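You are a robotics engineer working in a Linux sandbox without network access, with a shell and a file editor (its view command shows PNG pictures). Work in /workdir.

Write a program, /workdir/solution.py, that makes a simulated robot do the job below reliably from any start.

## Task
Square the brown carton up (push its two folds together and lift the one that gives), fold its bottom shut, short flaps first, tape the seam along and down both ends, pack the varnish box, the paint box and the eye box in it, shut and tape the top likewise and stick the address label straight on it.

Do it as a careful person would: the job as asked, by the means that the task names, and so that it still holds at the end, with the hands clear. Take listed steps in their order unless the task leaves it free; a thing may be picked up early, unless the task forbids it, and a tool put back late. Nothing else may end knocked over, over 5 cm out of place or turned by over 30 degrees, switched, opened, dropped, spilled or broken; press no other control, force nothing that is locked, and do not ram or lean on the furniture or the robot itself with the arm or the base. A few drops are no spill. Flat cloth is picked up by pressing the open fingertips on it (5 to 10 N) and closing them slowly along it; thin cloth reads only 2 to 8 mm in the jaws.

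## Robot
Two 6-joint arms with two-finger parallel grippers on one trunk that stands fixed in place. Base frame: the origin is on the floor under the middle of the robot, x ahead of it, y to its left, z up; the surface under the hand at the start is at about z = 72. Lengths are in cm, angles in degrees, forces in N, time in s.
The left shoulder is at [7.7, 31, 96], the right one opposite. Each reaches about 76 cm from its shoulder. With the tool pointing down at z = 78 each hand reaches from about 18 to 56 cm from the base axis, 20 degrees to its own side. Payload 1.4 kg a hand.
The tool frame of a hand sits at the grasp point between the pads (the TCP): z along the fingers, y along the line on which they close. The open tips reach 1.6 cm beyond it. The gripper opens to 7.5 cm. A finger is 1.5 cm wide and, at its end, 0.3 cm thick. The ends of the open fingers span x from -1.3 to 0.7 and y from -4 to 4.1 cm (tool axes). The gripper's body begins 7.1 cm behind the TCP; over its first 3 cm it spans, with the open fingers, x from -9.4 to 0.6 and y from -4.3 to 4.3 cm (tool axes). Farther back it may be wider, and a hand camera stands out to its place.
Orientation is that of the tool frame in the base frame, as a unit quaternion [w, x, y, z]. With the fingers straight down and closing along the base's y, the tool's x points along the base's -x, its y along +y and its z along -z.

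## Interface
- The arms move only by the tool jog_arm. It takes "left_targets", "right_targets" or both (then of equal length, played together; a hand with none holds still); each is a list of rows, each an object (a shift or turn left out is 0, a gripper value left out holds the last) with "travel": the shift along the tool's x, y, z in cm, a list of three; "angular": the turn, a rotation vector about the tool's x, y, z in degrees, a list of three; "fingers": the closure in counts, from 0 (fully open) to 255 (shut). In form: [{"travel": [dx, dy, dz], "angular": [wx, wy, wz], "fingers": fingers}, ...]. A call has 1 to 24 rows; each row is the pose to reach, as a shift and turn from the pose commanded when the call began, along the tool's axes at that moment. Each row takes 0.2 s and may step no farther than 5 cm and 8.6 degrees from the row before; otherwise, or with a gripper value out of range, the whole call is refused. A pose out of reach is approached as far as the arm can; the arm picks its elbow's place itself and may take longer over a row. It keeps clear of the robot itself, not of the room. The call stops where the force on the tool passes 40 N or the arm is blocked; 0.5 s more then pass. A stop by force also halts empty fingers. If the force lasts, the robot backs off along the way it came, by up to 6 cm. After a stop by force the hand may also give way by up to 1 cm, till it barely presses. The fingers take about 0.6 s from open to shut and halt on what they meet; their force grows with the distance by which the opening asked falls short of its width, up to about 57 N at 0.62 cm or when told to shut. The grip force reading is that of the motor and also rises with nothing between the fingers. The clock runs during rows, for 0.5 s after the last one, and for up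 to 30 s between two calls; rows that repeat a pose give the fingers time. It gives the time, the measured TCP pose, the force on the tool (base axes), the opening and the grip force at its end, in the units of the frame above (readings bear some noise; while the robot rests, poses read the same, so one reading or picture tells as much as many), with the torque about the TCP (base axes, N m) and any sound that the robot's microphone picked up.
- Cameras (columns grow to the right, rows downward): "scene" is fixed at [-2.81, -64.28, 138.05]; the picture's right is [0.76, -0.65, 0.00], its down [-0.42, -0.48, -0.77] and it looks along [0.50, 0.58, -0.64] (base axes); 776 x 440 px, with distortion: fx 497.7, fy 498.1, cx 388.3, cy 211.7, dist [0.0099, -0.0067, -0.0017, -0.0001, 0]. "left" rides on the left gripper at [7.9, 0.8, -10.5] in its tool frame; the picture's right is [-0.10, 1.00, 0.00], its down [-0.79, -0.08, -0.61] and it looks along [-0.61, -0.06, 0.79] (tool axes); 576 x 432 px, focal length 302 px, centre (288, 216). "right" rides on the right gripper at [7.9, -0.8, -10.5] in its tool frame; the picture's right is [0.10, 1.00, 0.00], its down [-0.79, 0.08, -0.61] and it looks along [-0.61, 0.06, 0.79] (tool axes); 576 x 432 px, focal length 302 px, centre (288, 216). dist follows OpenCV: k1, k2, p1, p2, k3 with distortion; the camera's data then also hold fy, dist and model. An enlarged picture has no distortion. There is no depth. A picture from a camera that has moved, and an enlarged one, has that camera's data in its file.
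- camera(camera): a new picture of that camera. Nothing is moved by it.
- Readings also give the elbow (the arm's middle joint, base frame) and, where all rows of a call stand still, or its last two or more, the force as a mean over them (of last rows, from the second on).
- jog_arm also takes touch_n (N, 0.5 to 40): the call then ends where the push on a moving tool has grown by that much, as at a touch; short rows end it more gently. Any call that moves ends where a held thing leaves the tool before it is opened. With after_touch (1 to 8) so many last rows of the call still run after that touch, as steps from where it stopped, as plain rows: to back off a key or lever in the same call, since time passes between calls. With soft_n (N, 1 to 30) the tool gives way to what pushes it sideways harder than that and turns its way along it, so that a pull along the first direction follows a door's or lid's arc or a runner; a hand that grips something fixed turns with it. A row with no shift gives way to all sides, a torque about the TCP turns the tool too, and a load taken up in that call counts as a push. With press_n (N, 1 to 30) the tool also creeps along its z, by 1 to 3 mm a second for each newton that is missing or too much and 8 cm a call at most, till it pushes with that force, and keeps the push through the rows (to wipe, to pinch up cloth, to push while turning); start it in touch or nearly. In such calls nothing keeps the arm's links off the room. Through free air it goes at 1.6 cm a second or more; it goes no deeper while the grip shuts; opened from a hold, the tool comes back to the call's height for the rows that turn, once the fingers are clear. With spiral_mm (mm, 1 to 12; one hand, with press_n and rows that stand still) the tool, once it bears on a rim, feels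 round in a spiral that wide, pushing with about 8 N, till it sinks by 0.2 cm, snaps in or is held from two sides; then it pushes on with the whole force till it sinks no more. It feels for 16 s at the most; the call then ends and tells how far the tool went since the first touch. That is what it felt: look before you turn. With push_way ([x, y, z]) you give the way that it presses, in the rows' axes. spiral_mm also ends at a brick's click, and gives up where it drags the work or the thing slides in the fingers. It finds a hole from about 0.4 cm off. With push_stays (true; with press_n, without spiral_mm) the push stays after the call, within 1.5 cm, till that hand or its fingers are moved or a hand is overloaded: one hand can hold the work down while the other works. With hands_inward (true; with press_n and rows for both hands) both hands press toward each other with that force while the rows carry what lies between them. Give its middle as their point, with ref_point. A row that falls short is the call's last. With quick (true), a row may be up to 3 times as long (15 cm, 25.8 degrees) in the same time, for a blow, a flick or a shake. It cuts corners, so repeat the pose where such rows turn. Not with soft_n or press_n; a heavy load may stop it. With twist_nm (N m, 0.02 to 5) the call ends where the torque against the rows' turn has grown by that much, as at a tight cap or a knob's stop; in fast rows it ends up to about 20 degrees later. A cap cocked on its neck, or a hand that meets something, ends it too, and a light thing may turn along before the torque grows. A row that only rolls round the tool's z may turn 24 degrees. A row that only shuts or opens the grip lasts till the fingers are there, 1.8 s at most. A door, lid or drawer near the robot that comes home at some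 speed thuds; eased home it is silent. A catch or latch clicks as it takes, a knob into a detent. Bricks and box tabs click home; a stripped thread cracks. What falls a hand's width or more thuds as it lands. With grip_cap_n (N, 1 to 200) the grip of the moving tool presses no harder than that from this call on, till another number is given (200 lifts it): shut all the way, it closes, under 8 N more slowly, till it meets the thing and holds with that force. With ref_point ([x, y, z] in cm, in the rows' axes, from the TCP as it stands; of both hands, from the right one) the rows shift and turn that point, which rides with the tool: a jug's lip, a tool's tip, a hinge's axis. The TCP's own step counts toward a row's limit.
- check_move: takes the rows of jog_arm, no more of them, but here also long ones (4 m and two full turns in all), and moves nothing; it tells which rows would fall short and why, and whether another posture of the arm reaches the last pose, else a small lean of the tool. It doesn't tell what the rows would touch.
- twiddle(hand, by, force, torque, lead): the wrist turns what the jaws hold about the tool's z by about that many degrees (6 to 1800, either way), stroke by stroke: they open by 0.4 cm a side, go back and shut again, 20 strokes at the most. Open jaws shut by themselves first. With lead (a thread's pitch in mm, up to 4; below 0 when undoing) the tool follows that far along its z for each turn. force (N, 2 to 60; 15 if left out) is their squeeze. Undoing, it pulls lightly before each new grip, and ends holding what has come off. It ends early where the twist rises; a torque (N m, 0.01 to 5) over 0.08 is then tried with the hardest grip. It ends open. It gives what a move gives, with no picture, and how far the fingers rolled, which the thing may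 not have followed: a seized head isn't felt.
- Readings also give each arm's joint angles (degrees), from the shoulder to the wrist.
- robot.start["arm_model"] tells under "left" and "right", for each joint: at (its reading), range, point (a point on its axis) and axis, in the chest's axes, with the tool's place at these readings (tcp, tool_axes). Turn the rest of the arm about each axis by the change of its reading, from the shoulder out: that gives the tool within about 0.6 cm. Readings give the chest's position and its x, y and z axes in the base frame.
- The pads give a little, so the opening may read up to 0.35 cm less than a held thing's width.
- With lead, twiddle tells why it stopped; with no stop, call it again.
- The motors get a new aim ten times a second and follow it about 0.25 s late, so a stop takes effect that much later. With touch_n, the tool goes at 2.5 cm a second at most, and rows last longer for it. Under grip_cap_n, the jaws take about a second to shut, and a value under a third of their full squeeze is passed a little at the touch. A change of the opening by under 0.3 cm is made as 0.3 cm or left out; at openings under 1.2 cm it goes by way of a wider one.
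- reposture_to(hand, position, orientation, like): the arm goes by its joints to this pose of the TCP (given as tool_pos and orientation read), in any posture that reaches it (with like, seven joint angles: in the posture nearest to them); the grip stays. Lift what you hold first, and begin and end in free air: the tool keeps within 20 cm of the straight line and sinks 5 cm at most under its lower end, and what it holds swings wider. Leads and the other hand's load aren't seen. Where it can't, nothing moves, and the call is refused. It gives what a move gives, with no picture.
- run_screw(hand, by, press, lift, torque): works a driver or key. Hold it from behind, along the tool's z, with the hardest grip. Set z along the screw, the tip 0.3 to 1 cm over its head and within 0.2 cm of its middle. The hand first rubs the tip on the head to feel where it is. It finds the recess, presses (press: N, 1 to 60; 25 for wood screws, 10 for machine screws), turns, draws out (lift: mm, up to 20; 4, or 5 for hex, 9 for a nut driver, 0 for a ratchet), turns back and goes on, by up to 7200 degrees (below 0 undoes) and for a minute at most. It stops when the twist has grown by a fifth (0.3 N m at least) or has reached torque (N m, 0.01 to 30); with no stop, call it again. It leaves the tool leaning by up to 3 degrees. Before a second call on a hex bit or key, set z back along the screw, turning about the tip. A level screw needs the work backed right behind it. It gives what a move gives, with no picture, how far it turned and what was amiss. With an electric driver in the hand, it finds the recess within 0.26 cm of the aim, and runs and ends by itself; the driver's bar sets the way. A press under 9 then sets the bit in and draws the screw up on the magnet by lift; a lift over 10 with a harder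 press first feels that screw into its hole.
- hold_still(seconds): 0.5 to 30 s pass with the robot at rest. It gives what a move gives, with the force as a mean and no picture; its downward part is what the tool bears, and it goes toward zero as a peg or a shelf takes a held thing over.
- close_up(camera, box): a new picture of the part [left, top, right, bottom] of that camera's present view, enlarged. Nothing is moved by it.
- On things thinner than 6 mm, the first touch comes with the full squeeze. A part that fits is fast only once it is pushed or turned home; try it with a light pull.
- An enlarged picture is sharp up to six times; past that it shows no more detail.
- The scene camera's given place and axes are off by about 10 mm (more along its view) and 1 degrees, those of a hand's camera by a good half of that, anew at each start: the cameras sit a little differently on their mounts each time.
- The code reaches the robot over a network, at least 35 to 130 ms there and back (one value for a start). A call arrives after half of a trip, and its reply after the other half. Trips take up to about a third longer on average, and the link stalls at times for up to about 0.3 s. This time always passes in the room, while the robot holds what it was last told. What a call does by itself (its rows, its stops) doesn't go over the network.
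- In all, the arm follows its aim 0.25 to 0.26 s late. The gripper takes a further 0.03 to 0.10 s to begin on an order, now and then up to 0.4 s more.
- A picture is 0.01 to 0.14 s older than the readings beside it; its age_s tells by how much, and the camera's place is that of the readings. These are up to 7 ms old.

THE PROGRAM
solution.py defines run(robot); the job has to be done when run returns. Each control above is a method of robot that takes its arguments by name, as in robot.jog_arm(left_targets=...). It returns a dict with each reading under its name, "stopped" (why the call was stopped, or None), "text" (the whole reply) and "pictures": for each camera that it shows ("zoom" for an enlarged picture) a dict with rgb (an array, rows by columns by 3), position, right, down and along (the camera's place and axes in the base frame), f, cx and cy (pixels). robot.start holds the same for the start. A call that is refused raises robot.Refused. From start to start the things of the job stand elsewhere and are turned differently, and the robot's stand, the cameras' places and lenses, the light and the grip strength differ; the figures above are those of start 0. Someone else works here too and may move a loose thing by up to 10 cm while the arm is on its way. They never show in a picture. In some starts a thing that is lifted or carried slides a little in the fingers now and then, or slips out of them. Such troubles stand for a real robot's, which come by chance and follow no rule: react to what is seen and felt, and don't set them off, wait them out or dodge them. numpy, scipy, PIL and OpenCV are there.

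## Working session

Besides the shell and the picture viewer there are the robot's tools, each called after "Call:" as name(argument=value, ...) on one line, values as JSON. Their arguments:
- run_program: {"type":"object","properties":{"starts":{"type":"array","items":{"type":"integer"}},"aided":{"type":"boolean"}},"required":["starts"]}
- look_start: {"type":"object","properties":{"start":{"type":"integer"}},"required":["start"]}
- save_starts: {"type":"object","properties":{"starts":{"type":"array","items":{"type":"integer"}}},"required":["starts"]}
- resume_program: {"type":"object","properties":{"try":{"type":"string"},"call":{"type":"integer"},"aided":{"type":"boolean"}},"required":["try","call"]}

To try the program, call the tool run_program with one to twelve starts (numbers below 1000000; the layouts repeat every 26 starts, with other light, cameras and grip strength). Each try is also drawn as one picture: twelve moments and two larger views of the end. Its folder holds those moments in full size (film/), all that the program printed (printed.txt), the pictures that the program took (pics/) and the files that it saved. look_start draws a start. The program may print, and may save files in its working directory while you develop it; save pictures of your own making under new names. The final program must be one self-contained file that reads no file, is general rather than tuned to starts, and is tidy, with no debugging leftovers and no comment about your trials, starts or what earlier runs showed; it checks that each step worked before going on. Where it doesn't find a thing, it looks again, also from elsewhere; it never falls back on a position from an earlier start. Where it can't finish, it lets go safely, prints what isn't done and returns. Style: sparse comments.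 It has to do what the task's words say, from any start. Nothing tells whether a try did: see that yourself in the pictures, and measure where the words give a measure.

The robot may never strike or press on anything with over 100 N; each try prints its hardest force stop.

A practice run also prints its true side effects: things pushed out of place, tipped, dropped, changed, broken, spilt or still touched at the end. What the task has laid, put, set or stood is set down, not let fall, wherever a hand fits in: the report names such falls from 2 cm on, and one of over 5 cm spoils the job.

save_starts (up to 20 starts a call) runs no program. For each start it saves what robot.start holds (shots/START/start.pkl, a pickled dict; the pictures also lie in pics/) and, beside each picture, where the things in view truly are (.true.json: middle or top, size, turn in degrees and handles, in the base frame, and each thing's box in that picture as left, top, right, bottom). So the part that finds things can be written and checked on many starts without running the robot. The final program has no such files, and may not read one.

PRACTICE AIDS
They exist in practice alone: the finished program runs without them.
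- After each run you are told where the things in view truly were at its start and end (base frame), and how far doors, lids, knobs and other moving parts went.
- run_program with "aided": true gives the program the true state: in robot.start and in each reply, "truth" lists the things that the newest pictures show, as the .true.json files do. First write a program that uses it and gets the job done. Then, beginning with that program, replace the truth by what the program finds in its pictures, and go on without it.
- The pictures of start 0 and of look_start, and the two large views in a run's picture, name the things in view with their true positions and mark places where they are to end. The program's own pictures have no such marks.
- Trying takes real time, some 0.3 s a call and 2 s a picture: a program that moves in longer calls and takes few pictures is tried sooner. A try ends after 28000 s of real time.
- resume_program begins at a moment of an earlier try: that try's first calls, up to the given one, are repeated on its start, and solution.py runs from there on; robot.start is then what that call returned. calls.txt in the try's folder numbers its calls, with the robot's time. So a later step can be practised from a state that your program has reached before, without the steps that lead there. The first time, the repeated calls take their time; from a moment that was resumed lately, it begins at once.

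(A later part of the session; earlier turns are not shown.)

```bash
cd /workdir; cat exp/cap.py exp/sq.py exp/up.py exp/e2.py
```

```text
VIEWS = [(55, -50, 150, 44, 114, 81), (20, -45, 125, 45, 76, 99), (-1, 30, 70, 70, 36, 89), (-12, 42, 45, 79, 45, 94), (17, 33, 47, 73, 111, -83),
         (20, 9, 80, 76, 91, -87), (36, 1, 142, -13, 129, -65), (-18, -6, 136, 12, 31, -58), (-33, -11, 140, 30, 38, -55)]
UNSEEN = [block(pose(vec(60, 0, 76)), (100, 200, 14)), block(pose(vec(80, 0, 86)), (60, 200, 28)), block(pose(vec(80, 0, 80)), (72, 200, 20))]
REST = vec(-35, -25, 110, 70, 90, 0)


@guarded
def run(g):
    g.travel('left', forward('left', vec(-25, 0, 85, 75, 90, 0)), UNSEEN); g.pic('left')
    g.travel('left', forward('left', REST), UNSEEN)
    for h in ('right', 'left'):
        for q in VIEWS + [(10, -15, 110, 60, 90, 10), (-25, -10, 105, 65, 90, -10)]:
            g.travel(h, forward(h, vec(*q)), UNSEEN)
            g.pic(h)
        g.travel(h, forward(h, REST), UNSEEN)
    g.pic('scene')
    for b in ([0, 0, 388, 220], [388, 0, 776, 220], [0, 220, 388, 440], [388, 220, 776, 440]):
        g.pic('scene', b)
def true_flat(g):
    t = g.things()['inside']
    R = rot(Z, t['yaw'] + 90)
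    return pose(vec(t['top'][0], t['top'][1], 72) + 4.5 * R[:, 0], R)


def square(g, K):
    L, R = g.left, g.right
    Q = K[:3, :3]
    n = Q[:, 1]
    RL = Q @ rot(X, -26) @ rot(Y, -3) @ DOWN
    RR = Q @ rot(X, 29) @ rot(Y, -3) @ DOWN
    gl, gr = 0.2, 1.25
    L.point, R.point = vec(0, -gl / 2 - 0.3, 1.6), vec(0, gr / 2 + 0.3, 1.6)
    left = lambda y, z: pose(apply(K, vec(-1, y, z)) - RL @ L.point, RL)
    right = lambda y, z: pose(apply(K, vec(-1, y, z)) - RR @ R.point, RR)
    here = lambda a: apply(inv(K), a.tip)
    g.swing(dict(left=left(12.5, 12), right=right(-28, 14)), gaps=dict(left=gl, right=gr))
    g.line(dict(left=left(12.5, 2), right=right(-28, 3)))
    g.line(dict(left=left(12.5, -0.7), right=right(-28, 0)), step=1, rest=1); g.show('table')
    zl, zr = here(L)[2], here(R)[2]
    g.line(dict(left=left(8.5, zl - 0.6), right=right(-23.5, zr - 0.5)), step=1, rest=1); g.show('touch')
    yl, yr = here(L)[1], here(R)[1]
    F = lambda f, down=0: dict(left=-n * f - Z * (3 + f / 4), right=n * f - Z * down)
    g.line(dict(left=left(yl, zl), right=right(yr, zr)), F(12, 2), rest=1)
    g.line(dict(left=left(yl, zl), right=right(yr, zr + 3)), F(14), step=0.7, rest=1)
    for f in range(16, 36, 2):
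        ok = g.line(dict(left=left(yl, zl), right=right(yr, zr + 3)), F(f), rest=2)
        if flaps(g, f, 'right', [280, 200, 320, 230])[1] > 5 or DRY or not ok:
            break
    else:
        raise Halt('shut')
    g.show('gave')
    yl, yr = here(L)[1], here(R)[1]
    y0 = yr + 15 * cos(15)
    def corner(a, r=15):
        return y0 - r * cos(a), zr - 0.5 + r * sin(a)
    for a, f in [(22, 14), (35, 10), (50, 8), (65, 6), (80, 5)]:
        g.line(dict(left=left(yl, zl), right=right(*corner(a))), F(f, f * a / 70), step=1.5); g.show(a, ['right']); flaps(g, a, cam='right')


def over_bend(g):
    L, R = g.left, g.right
    K, th = flaps(g)
    n = unit(K[:3, 1] * (1, 1, 0))
    T0, T1 = R.at, L.aim
    arm = lambda a: 15 * (-n * cos(a) + Z * sin(a))
    at = lambda a, r=1: shifted(T0, arm(a) * r - arm(th))
    F = lambda a: dict(right=-arm(a) * 0.7 + np.cross(arm(a), K[:3, 0]) * 0.2)
    g.line(dict(right=at(th)), F(th))
    g.line(dict(left=shifted(T1, 1.5 * n + 7 * Z)))
    g.line(dict(left=shifted(T1, 12 * n + 22 * Z - 5 * X) @ pose(vec(0, 0, 0), rot(Y, 10))))
    for a in (100, 112, 124, 137):
        g.line(dict(right=at(a)), F(a) if a < 115 else dict(right=-9 * Z), step=1.2); flaps(g, a)
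    g.line(dict(right=at(115, 1.02)), step=1.5)
    g.line(dict(right=at(98, 1.3)), step=1.5)
    L.point = R.point = TIP
    return flaps(g)
def box_frame(g, tag='', cam='scene'):
    K, th = flaps(g, tag, cam)
    C = apply(K, vec(0, 0, 7.85))
    return pose(vec(C[0], C[1], 72), rot(Z, wrap(heading(K[:3, 1]) - 90, 180)))


HINGES = dict(near=(-7.7, 0, 0, 0, 20.1), far=(7.7, 0, 0, 180, 20.1), left=(0, 10.7, -0.4, -90, 14.1), right=(0, -10.7, -0.4, 90, 14.1))


def hinge(B, rim, name):
    x, y, z, yaw, _ = HINGES[name]
    return B @ flat(x, y, yaw, rim + z)


def carton_blocks(B, rim, angles):
    out = [block(hinge(B, rim, n) @ pose(vec(0.2, 0, -rim / 2)), (0.4, HINGES[n][4] + 1.4, rim)) for n in HINGES]
    return out + [block(hinge(B, rim, n) @ spin(Y, a) @ pose(vec(0.2, 0, 3.75)), (0.4, HINGES[n][4], 7.5)) for n, a in angles.items()]


def leanings(tilts, step=30, roll_step=20):
    """Tool orientations that lean from straight down."""
    tilt, way, roll = grid(tilts, np.arange(0, 360, step), np.arange(0, 360, roll_step))
    keep = (tilt > 0) | (way == 0)
    return (rot(Z, way) @ rot(Y, -tilt) @ rot(Z, roll - way) @ DOWN)[keep]


OPPOSITE = dict(near='far', far='near', left='right', right='left')
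END = vec(-0.3, 0, 1.6)
FLANK = np.array([(0.6, 0.7, -3.4), (0.6, -0.7, -3.4), (-4.6, 0.7, -3.4), (-4.6, -0.7, -3.4)]) - END


def flanks(H, Rs):
    local = FLANK @ np.swapaxes(H[:3, :3].T @ Rs, 1, 2)
    slopes = angle(local[..., 0], local[..., 2])
    return slopes.max(1), slopes.min(1)


def plan_fold(hand, B, rim, name, angles, end, avoid, along=0):
    """Poses that take a fingertip round with the flap, by their angles."""
    H = hinge(B, rim, name)
    Rs = leanings(np.arange(0, 65, 8))
    flank, back = flanks(H, Rs)
    fixed = carton_blocks(B, rim, {n: a for n, a in angles.items() if n != name})

    def track(R, f, a, lift=0.0):
        f = np.maximum(f, a)
        e = np.interp(a, (0, 90, 160), (2.0, 2.2, 2.6))
        return tip_at(apply(H, 7.5 * vec(sin(a), along / 7.5 * np.interp(a, (75, 115), (1, 0)), cos(a)) - e * vec(sin(f), 0, cos(f)) + (0.4 + lift) * vec(-cos(f), 0, sin(f))), R, END)

    first = np.stack([track(Rs, flank, a, lift) for a, lift in ((0, 3), (0, 0), (30, 0), (60, 0), (90, 0), (45, 3.5))], 1)
    i, score = best_path(hand, first, ((flank - 52) / 10) ** 2 + (np.maximum(-55 - back, 0) / 5) ** 2, 0, avoid + fixed[4:], fixed[:4])
    j = i
    if end > 100:
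        last = np.stack([track(Rs, flank, a) for a in (110, end)], 1)
        cost = (apart(last[:, 0], first[i, 0])[1] / 30) ** 2 + (np.maximum(end - 175 - back, 0) / 3) ** 2
        j, more = best_path(hand, last, cost, 0, avoid + fixed[4:], fixed[:4])
        score += more
    turned = lambda a: blend(pose(R=Rs[i]), pose(R=Rs[j]), np.clip((a - 60) / 70, 0, 1))[:3, :3]
    stops = np.linspace(0, end, round(end / 5) + 1)
    path = [track(Rs[i], flank[i], 0, 3)] + [track(turned(a), flank[i], a) for a in stops]
    home = [track(turned(a), flank[i], a, lift) for a, lift in ((min(end, 100), 0.5), (75, 1), (45, 3.5))]
    print('fold', name, hand, 'score %.1f flank %.0f back %.0f' % (score, flank[i], back[j]), 'z', Rs[i][:, 2], Rs[j][:, 2], 'x', Rs[i][:, 0])
    return np.array(path), home, stops, flank[i]


def swept(hand, poses, gap=0):
    return sum((arm_blocks(hand, q, gap)[4:] for q in inverse(hand, poses[::3])[0]), [])


def plan_back(hand, B, rim, name, angles, avoid):
    G = hinge(B, rim, name)
    Rs = leanings(np.arange(0, 73, 8))
    z = -0.3 if angles[name] < 20 else -1.8
    paths = np.stack([tip_at(apply(G, vec(-d, 0, z)), Rs, END) for d in (3.5, 0.4)], 1)
    j, score = best_path(hand, paths, (np.maximum(flanks(G, Rs)[0] + 12, 0) / 5) ** 2, 0, avoid, carton_blocks(B, rim, angles))
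    print('back', name, hand, 'score %.1f' % score, Rs[j][:, 2], Rs[j][:, 0])
    return paths[j]


def fold(g, hand, plan, B, rim, name, angles, avoid):
    path, home, stops, flank = plan
    Q, holder = hinge(B, rim, name)[:3, :3], g.arms[HANDS[hand == 'left']]
    g.arms[hand].point = END
    g.travel(hand, path[0], avoid + carton_blocks(B, rim, angles), gap=0)
    g.line({hand: path[1]}, step=1)
    arm, k, n = g.arms[hand], 0, 4.0 if name in HANDS else 5.0
    tips = apply(path[1:], END)
    for _ in range(24):
        to = min(k + 3, len(stops) - 1)
        f = max(stops[to] - 5, flank)
        F = Q @ vec(cos(f), 0, -sin(f)) * n
        g.line({hand: path[1 + to], holder.hand: holder.aim}, {hand: F, holder.hand: -Q[:, 0] * max(F @ Q[:, 0] - 1, 0)}, step=1, rest=1)
        now = int(norm(tips - arm.tip).argmin())
        _ % 2 or flaps(g, '%.0f/%.0f n=%.1f' % (stops[now], stops[to], n)); _ % 2 or print('      ', Q.T @ arm.felt().round(1), apply(inv(hinge(B, rim, name)), arm.tip))
        n = np.clip(n + 0.6 * (to - now - 0.5), 3.5, 10)
        k = to if DRY else now
        if k >= len(stops) - 2 or (n >= 10 and to - now > 2):
            break
    for T in home:
        g.line({hand: T, holder.hand: holder.aim}, step=1.2)


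PARK = {h: pose(vec(30, SIDE[h] * 36, 104), rot(Y, -20) @ DOWN) for h in HANDS}


def crimp(g, hand, B, rim, name, angles, avoid, last=1.5):
    """Pinch a folded flap against its wall."""
    H, arm = hinge(B, rim, name), g.arms[hand]
    lean, tilt, roll, along = grid(np.arange(-10, 16, 5), np.arange(-45, 46, 5), (90, 270), np.arange(-4, 4.1, 1))
    Rs = H[:3, :3] @ rot(Y, -lean) @ rot(X, tilt) @ DOWN @ rot(Z, roll)
    paths = np.stack([tip_at(apply(H, vec(x, along, z)), Rs) for x, z in ((1.2, 6), (1.3, 0), (1.6, -3.3), (last / 2 - 0.2, -4.8))], 1)
    fixed = carton_blocks(B, rim, {n: a for n, a in angles.items() if n != name})
    i, score = best_path(hand, paths, ((lean - 3) / 7) ** 2 + (tilt / 40) ** 2 + (along / 4) ** 2, 5, avoid + fixed[4:] + g.other(hand), fixed[:4])
    print('crimp', name, hand, 'score %.1f' % score, lean[i], tilt[i], roll[i], along[i])
    arm.point = TIP
    g.travel(hand, paths[i, 0], avoid + carton_blocks(B, rim, angles), gap=6.5)
    g.line({hand: paths[i, 1]}, {hand: -2 * Z}, step=1.5)
    g.line({hand: paths[i, 2]}, {hand: -3 * Z}, step=1, rest=1); flaps(g)
    for gap, t in ((4.8, 0.4), (3.6, 0.7), (2.5, 0.9), (last, 1)):
        g.line({hand: blend(paths[i, 2], paths[i, 3], t)}, {hand: -2 * Z}, gaps={hand: gap}, rest=1, grip_cap_n=20); flaps(g, gap); print('    gap', arm.gap, apply(inv(H), arm.tip))
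    g.line({hand: paths[i, 2]}, gaps={hand: 5.5}, rest=2)
    g.line({hand: paths[i, 1]}, step=1.2)
    g.line({hand: paths[i, 0]})


def carry(g, frames, z, blocks, avoid):
    """Move the carton through these poses, squeezed between two fingertips at height z of its end walls."""
    frames = np.array(frames)
    grips = {}
    for h in HANDS:
        s = SIDE[h]
        Rs = leanings(np.arange(24, 91, 11), 20, 30)
        Rs = Rs[Rs[:, 1, 2] * -s > 0.5]
        local = tip_at(vec(0, 10.7 * s, z), Rs, END)
        paths = np.concatenate([frames[0] @ shifted(local, 4 * s * Y)[:, None], frames[::2] @ local[:, None], frames[-1] @ shifted(local, 4 * s * Y)[:, None]], 1)
        flank = (FLANK @ np.swapaxes(Rs, 1, 2))[..., 1] * s
        i, score = best_path(h, paths, (np.maximum(1.5 - flank.min(1), 0) * 2) ** 2 + ((Rs[:, 1, 2] * -s - 0.7) / 0.3) ** 2, 0, avoid)
        print('carry', h, score, Rs[i][:, 2], Rs[i][:, 0])
        grips[h] = local[i]
        g.arms[h].point = END
        g.travel(h, paths[i, 0], avoid + blocks, gap=0)
    at = lambda B, out=0: {h: B @ shifted(grips[h], out * SIDE[h] * Y) for h in HANDS}
    F = lambda B, f: {h: -SIDE[h] * f * B[:3, 1] for h in HANDS}
    g.line(at(frames[0]), step=1)
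    g.line(at(frames[0]), F(frames[0], 6), rest=1)
    g.follow({h: [(at(B)[h], F(B, 6)[h]) for B in frames] for h in HANDS})
    g.line(at(frames[-1]), rest=1)
    g.line(at(frames[-1], 4))


HEEL = vec(-9.4, 0, -6.9)
POINT = vec(-1.25, 0, 1.6)


def palms(B, rim, hand, x, y, z, lean=0):
    """The closed hand with fingertip and heel level, along the carton; (x, y, z) is midway between them."""
    d = unit(POINT - HEEL)
    R = rot(Z, 90 - 90 * SIDE[hand]) @ rot(X, lean) @ np.stack([-Y, -d, np.cross(Y, d)])
    return B @ tip_at(vec(x, y, rim + z), R, (POINT + HEEL) / 2)


def push(g, hand, plan, Q, until, backed=True):
    path, home, stops, flank = plan
    arm, holder = g.arms[hand], g.arms[HANDS[hand == 'left']]
    tips = apply(path[1:], END)
    last = int(np.abs(stops - until).argmin())
    k, n = int(norm(tips - arm.tip).argmin()), 4.5
    for _ in range(24):
        to = min(k + 3, last)
        f = max(stops[to] - 5, flank)
        F = Q @ vec(cos(f), 0, -sin(f)) * n
        g.line({hand: path[1 + to], holder.hand: holder.aim}, {hand: F, holder.hand: -Q[:, 0] * max(F @ Q[:, 0] - 1, 0) if backed else holder.force}, step=1, rest=1)
        now = int(norm(tips - arm.tip).argmin())
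        flaps(g, '%.0f/%.0f n=%.1f' % (stops[now], stops[to], n))
        n = np.clip(n + 0.6 * (to - now - 0.5), 3.5, 10)
        k = to if DRY else now
        if k >= last - 1 or (n >= 10 and to - now > 2):
            break
@guarded
def run(g):
    rim = 17.6
    A = dict(near=0, far=0, left=62, right=62)
    avoid = [block(flat(72, -22, 0, 85.3), (14, 42, 26.5)), block(flat(69.2, -22, 0, 76), (19.3, 42, 8))]
    B = box_frame(g, 'free')
    B1 = flat(41, -12, 5)
    carry(g, [shifted(blend(B, B1, t), Z * min(0.8, 6 * t, 6 - 6 * t)) for t in np.linspace(0, 1, 9)], 14, carton_blocks(B, rim, A), avoid)
    B = B1 if DRY else box_frame(g, 'moved')
    blocks = avoid + carton_blocks(B, rim, A)
    g.travel('left', PARK['left'], blocks)
    g.right.point = (POINT + HEEL) / 2
    P = lambda y, z: palms(B, rim, 'right', 2.2, y, z)
    g.travel('right', P(0, 9), blocks, gap=0)
    for z, f in ((4, 1), (2.5, 3), (1, 6), (0, 9)):
        g.line({'right': P(0, z)}, {'right': -f * Z}, step=1, rest=1); flaps(g, z); g.show('palm', ['right'])
    g.line({'right': P(-1.5, -0.2)}, {'right': -12 * Z}, step=1, rest=1); flaps(g, 'slid'); g.show('palm', ['right'])
    zoom_at(g, 'scene', apply(B, vec(0, 0, 20)), 90)
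    A.update(left=90, right=90)
    plan = plan_fold('left', B, rim, 'near', A, 90, avoid + arm_blocks('right', g.right.q, 0)[6:])
    Q = hinge(B, rim, 'near')[:3, :3]
    g.left.point = END
    g.travel('left', plan[0][0], avoid + carton_blocks(B, rim, A), gap=0)
    g.line({'left': plan[0][1]}, step=1)
    push(g, 'left', plan, Q, 45, False)
    zoom_at(g, 'scene', apply(B, vec(0, 0, 20)), 90)
    g.line({'right': P(0, 9)}, step=1.5); flaps(g, 'lifted')
    A.update(near=45)
    back = plan_back('right', B, rim, 'far', A, avoid + swept('left', plan[0][9::2]))
    g.right.point = END
    g.travel('right', back[0], avoid + carton_blocks(B, rim, A))
    g.line({'right': back[1]}, step=1); flaps(g, 'backed')
    push(g, 'left', plan, Q, 90)
    for T in plan[1]:
        g.line({'left': T, 'right': g.right.aim}, step=1.2)
    g.line({'right': back[0]})
    flaps(g, 'done')
```

```bash
cd /workdir; cat exp/gun.py exp/tape1.py; cat tools/b.py tools/dry.py tools/ns.py tools/r.sh; grep -n "^def \|^class " runs/033_start30/solution.py | tail -30
```

```text
ROLLER = vec(14.1, -5, 0)
GUN_RODS = [(vec(-14.5, -1.7, 0), vec(-2.5, -1.7, 0), 1.9), (vec(3.4, 0.8, 0), vec(3.5, 0.8, 0), 5.5), (vec(8, -2.5, 0), vec(13, -4.5, 0), 2.6)]


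def gun_grip(tilt, along, turned=1):
    return pose(vec(along, -1.7, -0.4), axes(vec(sin(tilt), 0, -cos(tilt)), vec(turned * cos(tilt), 0, turned * sin(tilt))))


def gun_at(B, y, z, phi, x=0):
    """The gun with its roller's middle at (x, y, z) of the carton and its handle phi above the way ahead."""
    u, v = vec(0, -cos(phi), -sin(phi)), vec(0, -sin(phi), cos(phi))
    return B @ tip_at(vec(x, y, z), np.stack([u, v, np.cross(u, v)], -1), ROLLER)


def true_gun(g):
    t = next(t for n, t in g.things().items() if 'tape gun' in n)
    return flat(*t['centre'][:2], t['yaw'], t['centre'][2])


def take_gun(g, G, B, rim, avoid):
    tilt, along = grid(np.arange(5, 36, 2.5), np.arange(-9, -4.4, 0.5))
    grips = gun_grip(tilt, along)
    stroke = [gun_at(B, y, rim + z, phi) for y, z, phi in ((-14, -5, 95), (-12, 1, 95), (0, 1.3, 70), (12, 1, 46), (12, -5, 46), (13, -5, 65))]
    paths = np.stack([P @ grips for P in (shifted(G, 7 * Z), G, *stroke)], 1)
    i, score = best_path('right', paths, ((tilt - 22) / 15) ** 2 + ((along + 5) / 3) ** 2, 5, [], margin=1)
    print('gun', score, tilt[i], along[i], inverse('right', paths[i])[1].round())
    arm = g.right
    arm.point = TIP
    g.travel('right', paths[i, 0], avoid + [rod_block(apply(G, a), apply(G, b), r) for a, b, r in GUN_RODS], gap=6)
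    g.pic('right')
    G = G if DRY else true_gun(g)
    paths[i, :2] = shifted(G, 7 * Z) @ grips[i], G @ grips[i]
    g.line({'right': paths[i, 0]})
    g.line({'right': paths[i, 1]}, step=1.5, rest=1)
    g.grip('right', 0, rows=5, grip_cap_n=200)
    if arm.gap < 1.5 and not DRY:
        raise Halt('missed the gun')
    H = inv(grips[i])
    arm.point, arm.weight, arm.weight_at = apply(H, ROLLER), 5.4, apply(H, vec(2.5, 0, 0))
    arm.load = [(apply(H, a), apply(H, b), r) for a, b, r in GUN_RODS]
    g.line({'right': paths[i, 0]}, step=1.2, rest=1)
    g.mem['grip'] = grips[i]


def hold_shut(g, B, rim, A, avoid, y=6.5):
    lean, way, roll = grid(np.arange(20, 61, 5), np.arange(-20, 21, 10), (90, 270))
    Rs = B[:3, :3] @ rot(Z, way) @ rot(X, -lean) @ DOWN @ rot(Z, roll)
    paths = np.stack([tip_at(apply(B, vec(0, y, rim + z)), Rs) for z in (8, 0.4)], 1)
    i, score = best_path('left', paths, ((lean - 45) / 10) ** 2 + (way / 10) ** 2, 7.5, avoid, carton_blocks(B, rim, dict(near=90, far=90)))
    print('hold', score, lean[i], way[i], roll[i], Rs[i][:, 2], Rs[i][:, 0])
    g.left.point = TIP
    g.travel('left', paths[i, 0], avoid + carton_blocks(B, rim, A), gap=7.5)
    g.line({'left': paths[i, 1]}, {'left': -12 * Z}, step=0.8, rest=2)


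def held_gun(g):
    """True pose of the held gun."""
    t = next((t for n, t in g.things().items() if 'tape gun' in n), None)
    G0 = g.right.at @ inv(g.mem['grip'])
    if t is None or DRY:
        return G0
    d = np.array(t['handles'][0]) - t['centre']
    def miss(w):
        R = Rotation.from_rotvec(w, degrees=True).as_matrix() @ G0[:3, :3]
        return [*(R @ vec(-9.33, -1.72, 0) - d) / 0.08, (np.degrees(np.arccos(R[2, 2])) - t['tilt']) / 0.5, sin(heading(R[:, 0]) - t['yaw']) * norm(R[:2, 0]) * 100, *(w / 4)]
    return pose(t['centre'], Rotation.from_rotvec(least_squares(miss, np.zeros(3)).x, degrees=True).as_matrix() @ G0[:3, :3])


def tell(g, tag, cam='scene', box=None):
    B = box_frame(g, tag, cam)
    G = inv(B) @ held_gun(g)
    print('     roller', apply(G, ROLLER).round(1), 'phi %.0f' % angle(-G[2, 0], -G[1, 0]), 'w', G[:3, 2].round(2), 'felt', (B[:3, :3].T @ g.right.felt()).round(1), (B[:3, :3].T @ g.left.felt()).round(1),
          [t for n, t in g.things().items() if 'tape' in n and 'gun' not in n])
    return B


def plan_steady(g, B, rim, avoid):
    Rs = leanings(np.arange(16, 73, 8), 20, 30)
    i, x, y = grid(np.arange(len(Rs)), (-5.6, 5.6), (-7, -3, 1))
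    paths = np.stack([tip_at(apply(B, vec(x, y, rim + z)), Rs[i], END) for z in (4, 0.3)], 1)
    low = (FLANK @ np.swapaxes(Rs, 1, 2))[..., 2].min(1)[i]
    j, score = best_path('left', paths, (np.maximum(1 - low, 0) * 3) ** 2 + (Rs[i, 2, 2] + 1) * 2, 0, avoid, carton_blocks(B, rim, dict(near=90, far=90)), margin=1.5)
    print('steady', score, x[j], y[j], Rs[i[j]][:, 2], Rs[i[j]][:, 0])
    return paths[j]
@guarded
def run(g):
    rim = 17.6
    A = dict(near=47, far=38, left=90, right=90)
    avoid = [block(flat(72, -22, 0, 85.3), (14, 42, 26.5)), block(flat(69.2, -22, 0, 76), (19.3, 42, 8))]
    B = box_frame(g, 'free')
    B1 = flat(40, -15, 38)
    carry(g, [shifted(blend(B, B1, t), Z * min(0.8, 6 * t, 6 - 6 * t)) for t in np.linspace(0, 1, 15)], 14, carton_blocks(B, rim, A), avoid)
    B = B1 if DRY else box_frame(g, 'moved')
    blocks = avoid + carton_blocks(B, rim, A)
    take_gun(g, flat(40.1, -54.9, 8, 74.9), B, rim, blocks)
    hold_shut(g, B @ pose(vec(-0.5, 0, 0)), rim, A, avoid)
    g.line({'left': g.left.aim}, {'left': -7 * Z}, gaps={'left': 3.2}, rest=3, grip_cap_n=200)
    g.line({'left': g.left.aim}, {'left': -15 * Z}, rest=1)
    g.travel('right', gun_at(B, -16, rim - 4, 95) @ g.mem['grip'], blocks)
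    g.line({'right': g.right.aim}, rest=1)
    B = B1 if DRY else tell(g, 'start')
    Q = B[:3, :3]
    H = inv(held_gun(g)) @ g.right.at
    g.mem['grip'] = H
    g.right.point = apply(inv(H), ROLLER)
    off = np.zeros(3)
    at = lambda y, z, phi: shifted(gun_at(B, y, rim + z, phi) @ H, Q @ off)

    def go(y, z, phi, F=NO_FORCE, free=(1, 1, 1), step=0.6, **k):
        g.line({'right': at(y, z, phi)}, {'right': Q @ F}, step=step, turn=4, **k)
        off[:] += 0.7 * vec(*free) * (vec(0, y, rim + z) - apply(inv(B), g.right.tip))
    look = lambda y: zoom_at(g, 'scene', apply(B, vec(0, y, 15)), 85)
    go(-14, -5, 95)
    go(-12.3, -5, 95, vec(0, 5, 0), (1, 0, 1), rest=1); tell(g, 'press')
    go(-12.3, -2.7, 95, vec(0, 5, 0.5), (1, 0, 1))
    go(-12.3, -0.6, 95, vec(0, 5, 0.5), (1, 0, 1)); tell(g, 'up')
    go(-12.2, 0, 95, vec(0, 1, 0), (1, 0, 0))
    go(-11.8, 1.8, 95, vec(0, 0.5, 0), (1, 0, 1)); tell(g, 'corner')
    go(-10, 1.8, 95, vec(0, 0.5, -1), (1, 1, 0)); tell(g, 'over')
    for y in (-9.5, -7, -4.5, -2):
        go(y, 1.5, 95, vec(0, 0.8, -8), (1, 1, 0))
    tell(g, 'top'); look(-7)
    rest = [at(-2, 1.6, 95), at(4, 1.6, 70), at(11, 1.6, 46), at(12.4, -5, 46), at(13, -5, 62)]
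    sweep = sum((arm_blocks('right', inverse('right', T)[0], 2.2, g.right.load) for T in rest), [])
    plan = plan_steady(g, B, rim, avoid + sweep)
    g.line({'left': shifted(g.left.aim, 3 * Z + 2 * Q[:, 1])}, step=1.2)
    g.left.point = END
    g.travel('left', plan[0], avoid + carton_blocks(B, rim, dict(near=90, far=90)), gap=0)
    g.line({'left': plan[1]}, {'left': -15 * Z}, step=1); tell(g, 'steady')
    for y, phi in ((0.5, 86), (3, 76), (5.5, 66), (8, 56), (10, 47)):
        go(y, 1.5, phi, vec(0, 0.8, -8), (1, 1, 0))
    tell(g, 'end'); look(3)
    go(10.5, 1.5, 46, vec(0, 0, -1), (1, 1, 0))
    go(12.4, 1, 46, NO_FORCE, (1, 1, 0))
    go(12.4, -0.6, 46, NO_FORCE, (1, 0, 1)); tell(g, 'round')
    go(12.3, -0.6, 46, vec(0, -5, 0), (1, 0, 1))
    go(12.3, -2.8, 46, vec(0, -5, -0.5), (1, 0, 1))
    go(12.3, -5, 46, vec(0, -5, -0.5), (1, 0, 1)); tell(g, 'down'); g.pic('left')
    go(12.5, -5, 62, vec(0, -5, 0), (1, 0, 1)); tell(g, 'cut'); g.pic('left')
    go(16, -5, 62); tell(g, 'away'); g.pic('left')
    go(18, 6, 70, step=1.5); tell(g, 'away'); g.pic('left'); look(0)
import sys,pickle,glob
# usage: b.py exp.py [try call]
st=''
if len(sys.argv)>2:
    d=glob.glob(f'/workdir/runs/{sys.argv[2]}*')[0]
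    f=open(d+'/log.pkl','rb');best=None
    while True:
        try: e=pickle.load(f)
        except EOFError: break
        if e['n']==int(sys.argv[3]): best=e
        if e['n']<=int(sys.argv[3]) and e['r'].get('truth'): pickle.dump(e['r']['truth'],open('/workdir/tools/truth.pkl','wb'))
    arms=best['arms'] if 'arms' in best else {h:dict(aim=T,sent=T) for h,T in best['cmd'].items()}
    st=pickle.dumps(dict(arms=arms,n=best['n'],mem=best['mem'])).hex()
src=''.join(open(f).read() for f in sorted(glob.glob('/workdir/src/*.py')))+f"\nSTATE='{st}'\n"+open('/workdir/dev.py').read()
for p in sys.argv[1].split(','): src+='\n'+open('/workdir/'+p).read()
open('/workdir/solution.py','w').write(src)
compile(src,'s','exec')
"""dry.py start: kinematic dry run of solution.py (hands go exactly to their aims) to catch Halts."""
import sys,pickle,json,glob,os,traceback
s=int(sys.argv[1])%26
src=open('/workdir/solution.py').read()
start=pickle.load(open(f'/workdir/shots/{s}/start.pkl','rb'))
tr={}
for f in glob.glob(f'/workdir/shots/{s}/pics/*.true.json'):
    for t in json.load(open(f))['things']: tr[t['name']]=t
start['truth']=list(tr.values())
if os.path.exists('/workdir/tools/truth.pkl') and "STATE=''" not in src: start['truth']=pickle.load(open('/workdir/tools/truth.pkl','rb'))
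os.makedirs('/tmp/dry',exist_ok=True);os.chdir('/tmp/dry')
for f in glob.glob('*'): os.remove(f)
M={'DRY':True};exec(compile(src,'/workdir/solution.py','exec'),M)
class Fake:
    Refused=Exception
    def __init__(s): s.start=start
R=M['_Rig'];n=[0,0]
def call(self,name,**a):
    n[0]+=1;n[1]+=len(a.get('left_targets') or a.get('right_targets') or [])
    for h,arm in self.arms.items():
        arm.at=arm.aim
        for r in a.get(h+'_targets',[]):
            if 'fingers' in r: arm.gap=7.5*(1-r['fingers']/255)
    p=start['pictures'];return dict(stopped=None,pictures={**p,'zoom':p['scene']},text='')
R.call=call
try: M['run'](Fake())
except Exception: traceback.print_exc(limit=-3)
out=open('out.txt').read().splitlines() if os.path.exists('out.txt') else []
print('\n'.join(l[:200] for l in (out if len(sys.argv)>2 else out[-1:])));print('calls',n[0],'rows',n[1])
"""from ns import *: the final code's names, for offline use."""
import glob,json,pickle,sys,os,time,types
exec(compile(''.join(open(f).read() for f in sorted(glob.glob('/workdir/src/*.py'))),'/tmp/all.py','exec'))
open('/tmp/all.py','w').write(''.join(open(f).read() for f in sorted(glob.glob('/workdir/src/*.py'))))
np.set_printoptions(precision=2,suppress=True,linewidth=170)
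ERRORS.update({h:(pose(),np.zeros(6)) for h in HANDS})
def log(t):
    f=open(glob.glob(f'/workdir/runs/{t}*')[0]+'/log.pkl','rb');L=[]
    while True:
        try: L.append(pickle.load(f))
        except EOFError: return L
def views_of(run):
    """All pictures of a try as (unplaced) Views, with .truth, .n"""
    d=glob.glob(f'/workdir/runs/{run}*')[0];V=[]
    fs=sorted(f for f in glob.glob(d+'/pics/*.png') if '/000_' not in f)
    L=[e for e in log(run) if e['pics']]
    for f,e in zip(fs[len(fs)-len(L):],L):
        cam,p=next(iter(e['pics'].items()));arms={}
        for h in HANDS:
            a=arms[h]=types.SimpleNamespace(**e['arms'][h])
            if not hasattr(a,'reported'): a.reported=a.at;a.angles=ideal_inverse(h,a.at)[0]
        v=View(e.get('cam') or ('scene' if cam=='zoom' else cam),{**p,'rgb':cv2.imread(f)[:,:,::-1]},arms);v.truth,v.n,v.zoom,v.entry=e['r'].get('truth'),e['n'],cam=='zoom',e;V.append(v)
    return V
def save(f,im): cv2.imwrite(f,np.ascontiguousarray(im[:,:,::-1]))
def sheet(ims,cols,w=384,f='/tmp/m.png'):
    ims=[cv2.resize(i,(w,w*i.shape[0]//i.shape[1]),interpolation=cv2.INTER_AREA) for i in ims];H=max(i.shape[0] for i in ims)
    ims=[np.pad(i,((0,H-i.shape[0]),(0,0),(0,0))) for i in ims];ims+=[ims[0]*0]*(-len(ims)%cols)
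    save(f,np.concatenate([np.concatenate(ims[i:i+cols],1) for i in range(0,len(ims),cols)]))
def cal(s):
    V,mounts,E,P=pickle.load(open(f'/workdir/cache/cal{s}.pkl','rb'));ERRORS.update(E)
    return V,mounts,P,{t['name']:t for v in V for t in v.truth or []}
def outline(v,parts,im=None,col=(0,255,0),k=1):
    im=cv2.resize(v.rgb,None,fx=k,fy=k,interpolation=cv2.INTER_CUBIC) if im is None else im
    for faces,_ in parts:
        px,d=v.project(faces[0])
        if (d>1).all(): cv2.polylines(im,list((((px+.5)*k-.5)*16).round().astype(np.int32)),True,col,1,cv2.LINE_AA,4)
    return im
def crop(v,im,P,k=1,m=15):
    px=v.project(P.reshape(-1,3))[0];c=(px.min(0)+px.max(0))/2;r=max(np.ptp(px,axis=0))/2+m
    return cv2.warpAffine(im,np.array([[1,0,-(c[0]-r)*k],[0,1,-(c[1]-r)*k]]).round(),(int(2*r*k),)*2)
def truth_frames(T):
    o={}
    c=T['brown carton inside'];o['flat carton']=flat(*c['top'][:2],c['yaw']+90)@pose(vec(4.5,0,0))
    for n,k,d in(('leaflet','leaflet',90),('label feeder','address label',90),('tape gun','red tape gun',0),*[(b,b,0) for b in('varnish box','paint box','eye box')]):
        if k in T: o[n]=flat(*T[k]['centre'][:2],T[k]['yaw']+d)@pose(vec(2.6*(n=='label feeder'),0,0))
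    return o
#!/bin/bash
# r.sh [sed-range] [cols] [scale]: show the newest try
cd /workdir; D=$(ls -d runs/* | tail -1); echo $D; cat $D/out.txt 2>/dev/null | sed "s/top //; s/\[ *-*0\.[0-9]* *-*0\.[0-9]* *-*1\. *\] roll -*0//; s/\[ */[/g; s/  */ /g" | cut -c1-200
[ -n "$1" ] && python3 tools/mont.py /tmp/m.png ${2:-3} ${3:-0.6} $(ls $D/pics/*.png | grep -v /000_ | sed -n "$1")
35:def cos(deg):
39:def wrap(deg, period=360):
43:def heading(v):
47:def pose(p, R=np.eye(3)):
53:def axes(z, x):
59:def inv(T):
63:def apply(T, P):
67:def shifted(T, d):
71:def turn_vector(R):
75:def apart(A, B):
80:def blend(A, B, t):
96:def tip_at(p, R):
100:def chain(hand, q):
115:def forward(hand, q):
119:def inverse(hand, T):
135:def leverage(hand, q, point):
147:class Arm:
196:class Rig:
263:def print(*a):
271:class Rig(_Rig):
317:def flaps(g, tag='', cam='scene', box=None):
324:def cam_mount(h):
330:def eye_pose(h, eye, target):
342:def zoom_at(g, cam, P, half):
352:def guarded(f):
362:def true_tube(g):
381:def flaps(g, tag='', cam='scene', box=None):
389:def box_frame(g, tag=''):
395:def lean_pose(B, h, p, lean, pitch, roll):
401:def run(g):
```

```bash
cd /workdir; sed -n 385,470p runs/033_start30/solution.py; cat runs/033_start30/out.txt | cut -c1-200 | head -60; ls runs/; cat exp/e1.py
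```

```text
    print(g.n, tag, 'C', apply(K, vec(0, 0, 7.85)).round(1), 'hd %.0f' % (heading(K[:3, 1]) - 90), 'top', K[:3, 0].round(2), 'roll %.0f th %.1f' % (K[2, 1] * 57, th),
          ' '.join(sorted(('%s=%.0f' % (n.split()[-2][0].upper() + n[0], v['now'])) for n, v in t.items() if 'flap' in n and abs(v['now']) > 1.5)))
    return K, th

def box_frame(g, tag=''):
    K, th = flaps(g, tag)
    C = apply(K, vec(0, -7.5 * cos(th), 7.85))
    return pose(vec(C[0], C[1], 72), rot(Z, heading(K[:3, 1]) - 90))


def lean_pose(B, h, p, lean, pitch, roll):
    s = SIDE[h]
    return tip_at(apply(B, p), B[:3, :3] @ rot(Y, pitch - 90) @ rot(X, -s * lean) @ DOWN @ rot(Z, s * roll))


@guarded
def run(g):
    L, R = g.left, g.right
    F = {h: a.force for h, a in g.arms.items()}
    g.line({h: shifted(a.aim, vec(0, 0, -1.8)) for h, a in g.arms.items()}, F, step=1)
    g.line({h: shifted(a.aim, vec(3, 0, -1.9)) for h, a in g.arms.items()}, F, step=0.7, rest=1); flaps(g, 'down')
    g.line({h: a.aim for h, a in g.arms.items()}, rest=1)
    g.line({h: shifted(a.aim, Y * SIDE[h] * 3.5) for h, a in g.arms.items()}, step=1)
    B = box_frame(g, 'free')
    rim = 17.2
    def at(a, r=5.5):
        return {h: lean_pose(B, h, vec(1.5, SIDE[h] * (10.7 - r * sin(a)), rim + r * cos(a)), np.interp(a, [0, 90, 135], [52, 35, 22]), np.interp(a, [0, 90, 135], [70, 75, 80]), 80 if h == "left" else 66) for h in HANDS}
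    g.swing(at(-35, 6.5)); flaps(g, 'by')
    for a in (0, 30, 60, 90, 115, 135, 150):
        g.line(at(a), step=1, rest=1); flaps(g, a); print('     ', L.felt().round(1), R.felt().round(1))
    g.line(at(90), step=1); flaps(g)
    g.line(at(30, 8), step=1); flaps(g)
63 down C [ 39.8 -19.7  84.7] hd -18 top [-0.    0.01 -1.  ] roll 1 th 118.5 
66 free C [ 39.9 -15.6  84.6] hd -12 top [ 0. -0. -1.] roll 0 th 91.3 
69 by C [ 39.9 -15.6  84.6] hd -12 top [-0.  0. -1.] roll 0 th 91.3 
71 0 C [ 39.9 -15.5  84.6] hd -12 top [ 0. -0. -1.] roll 0 th 89.6 
      [-0.1  0.3  0.3] [-0.1 -0.  -0.1]
73 30 C [ 39.9 -15.5  84.6] hd -12 top [ 0.  0. -1.] roll 0 th 89.5 Bl=11 Br=19
      [-1.  -3.3 -0.7] [ 0.3  3.  -1.3]
75 60 C [ 39.9 -15.5  84.6] hd -11 top [ 0. -0. -1.] roll 0 th 84.1 Bb=-3 Bl=10 Br=48
      [-1.7 -5.1 -1. ] [ 0.7  4.1 -2.8]
77 90 C [ 39.3 -18.4  84.6] hd -10 top [ 0.  0. -1.] roll 0 th 87.4 Bl=14 Br=83
      [-1.  -4.7 -3.2] [ 0.4  3.3 -2.6]
79 115 C [ 37.8 -24.   84.6] hd -8 top [-0.  0. -1.] roll 0 th 84.3 Bl=2 Br=40
      [ 0.1  0.4 -0.9] [ 0.1 -0.   0. ]
81 135 C [ 38.1 -24.3  84.6] hd -8 top [ 0.  0. -1.] roll 0 th 85.4 Bl=5 Br=40 Tb=4
      [ 1.7  0.2 -4.8] [ 0.  -0.1 -0.3]
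83 150 C [ 38.  -24.4  84.6] hd -8 top [ 0.  0. -1.] roll 0 th 84.3 Br=40
      [ 0.5  0.3 -2.2] [-0.2 -0.1  0.7]
85  C [ 38.  -24.4  84.6] hd -8 top [ 0.  0. -1.] roll 0 th 84.3 Br=40
87  C [ 38.  -24.4  84.6] hd -8 top [ 0.  0. -1.] roll 0 th 84.3 Br=40
003_start25
004_start25
005_start25
006_start25
007_start25
008_start25
009_start25
010_start9
011_start9
012_start25
013_start25
014_start25
015_start25
016_start25
017_start25
018_start25
019_start25
020_start25
021_start25
022_start25
023_start25
024_start25
025_start25
025_start4
025_start8
026_start25
027_start25
028_start51
029_start51
030_start30
030_start36
030_start51
031_start30
032_start30
033_start30
034_start30
035_start30
036_start30
037_start30
038_start30
039_start30
040_start30
041_start30
042_start30
043_start30
044_start30
045_start30
046_start30
047_start30
048_start30
049_start30
050_start30
051_start30
052_start30
053_start30
054_start30
055_start26
055_start27
055_start29
055_start33
055_start38
055_start46
def long_flap(g, hand, name, A, avoid):
    B = box_frame(g, 'before')
    holder = HANDS[hand == 'left']
    plan = plan_fold(hand, B, 17.6, name, A, 90, avoid)
    back = plan_back(holder, B, 17.6, OPPOSITE[name], A, avoid + swept(hand, plan[0][1::2]))
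    g.travel(hand, PARK[hand], avoid + carton_blocks(B, 17.6, A))
    g.arms[holder].point = END
    g.travel(holder, back[0], avoid + carton_blocks(B, 17.6, A), gap=0)
    g.line({holder: back[1]}, step=1)
    fold(g, hand, plan, B, 17.6, name, A, avoid)
    g.line({holder: back[0]})
    g.travel(holder, PARK[holder], avoid + carton_blocks(B, 17.6, A))


@guarded
def run(g):
    A = dict(near=0, far=0, left=90, right=62)
    avoid = [block(flat(69.2, -22, 0, 85.3), (19.3, 42, 26.5))]
    B = box_frame(g, 'free')
    crimp(g, 'right', B, 17.6, 'right', A, avoid)
    A.update(right=90)
    long_flap(g, 'right', 'far', A, avoid)
    B = box_frame(g, 'after')
    if g.things().get('back bottom flap', {}).get('now', 0) < 25 and g.things().get('front bottom flap', {}).get('now', 0) < 25:
        return
    A.update(far=45)
    long_flap(g, 'left', 'near', A, avoid)
    box_frame(g, 'after')
```

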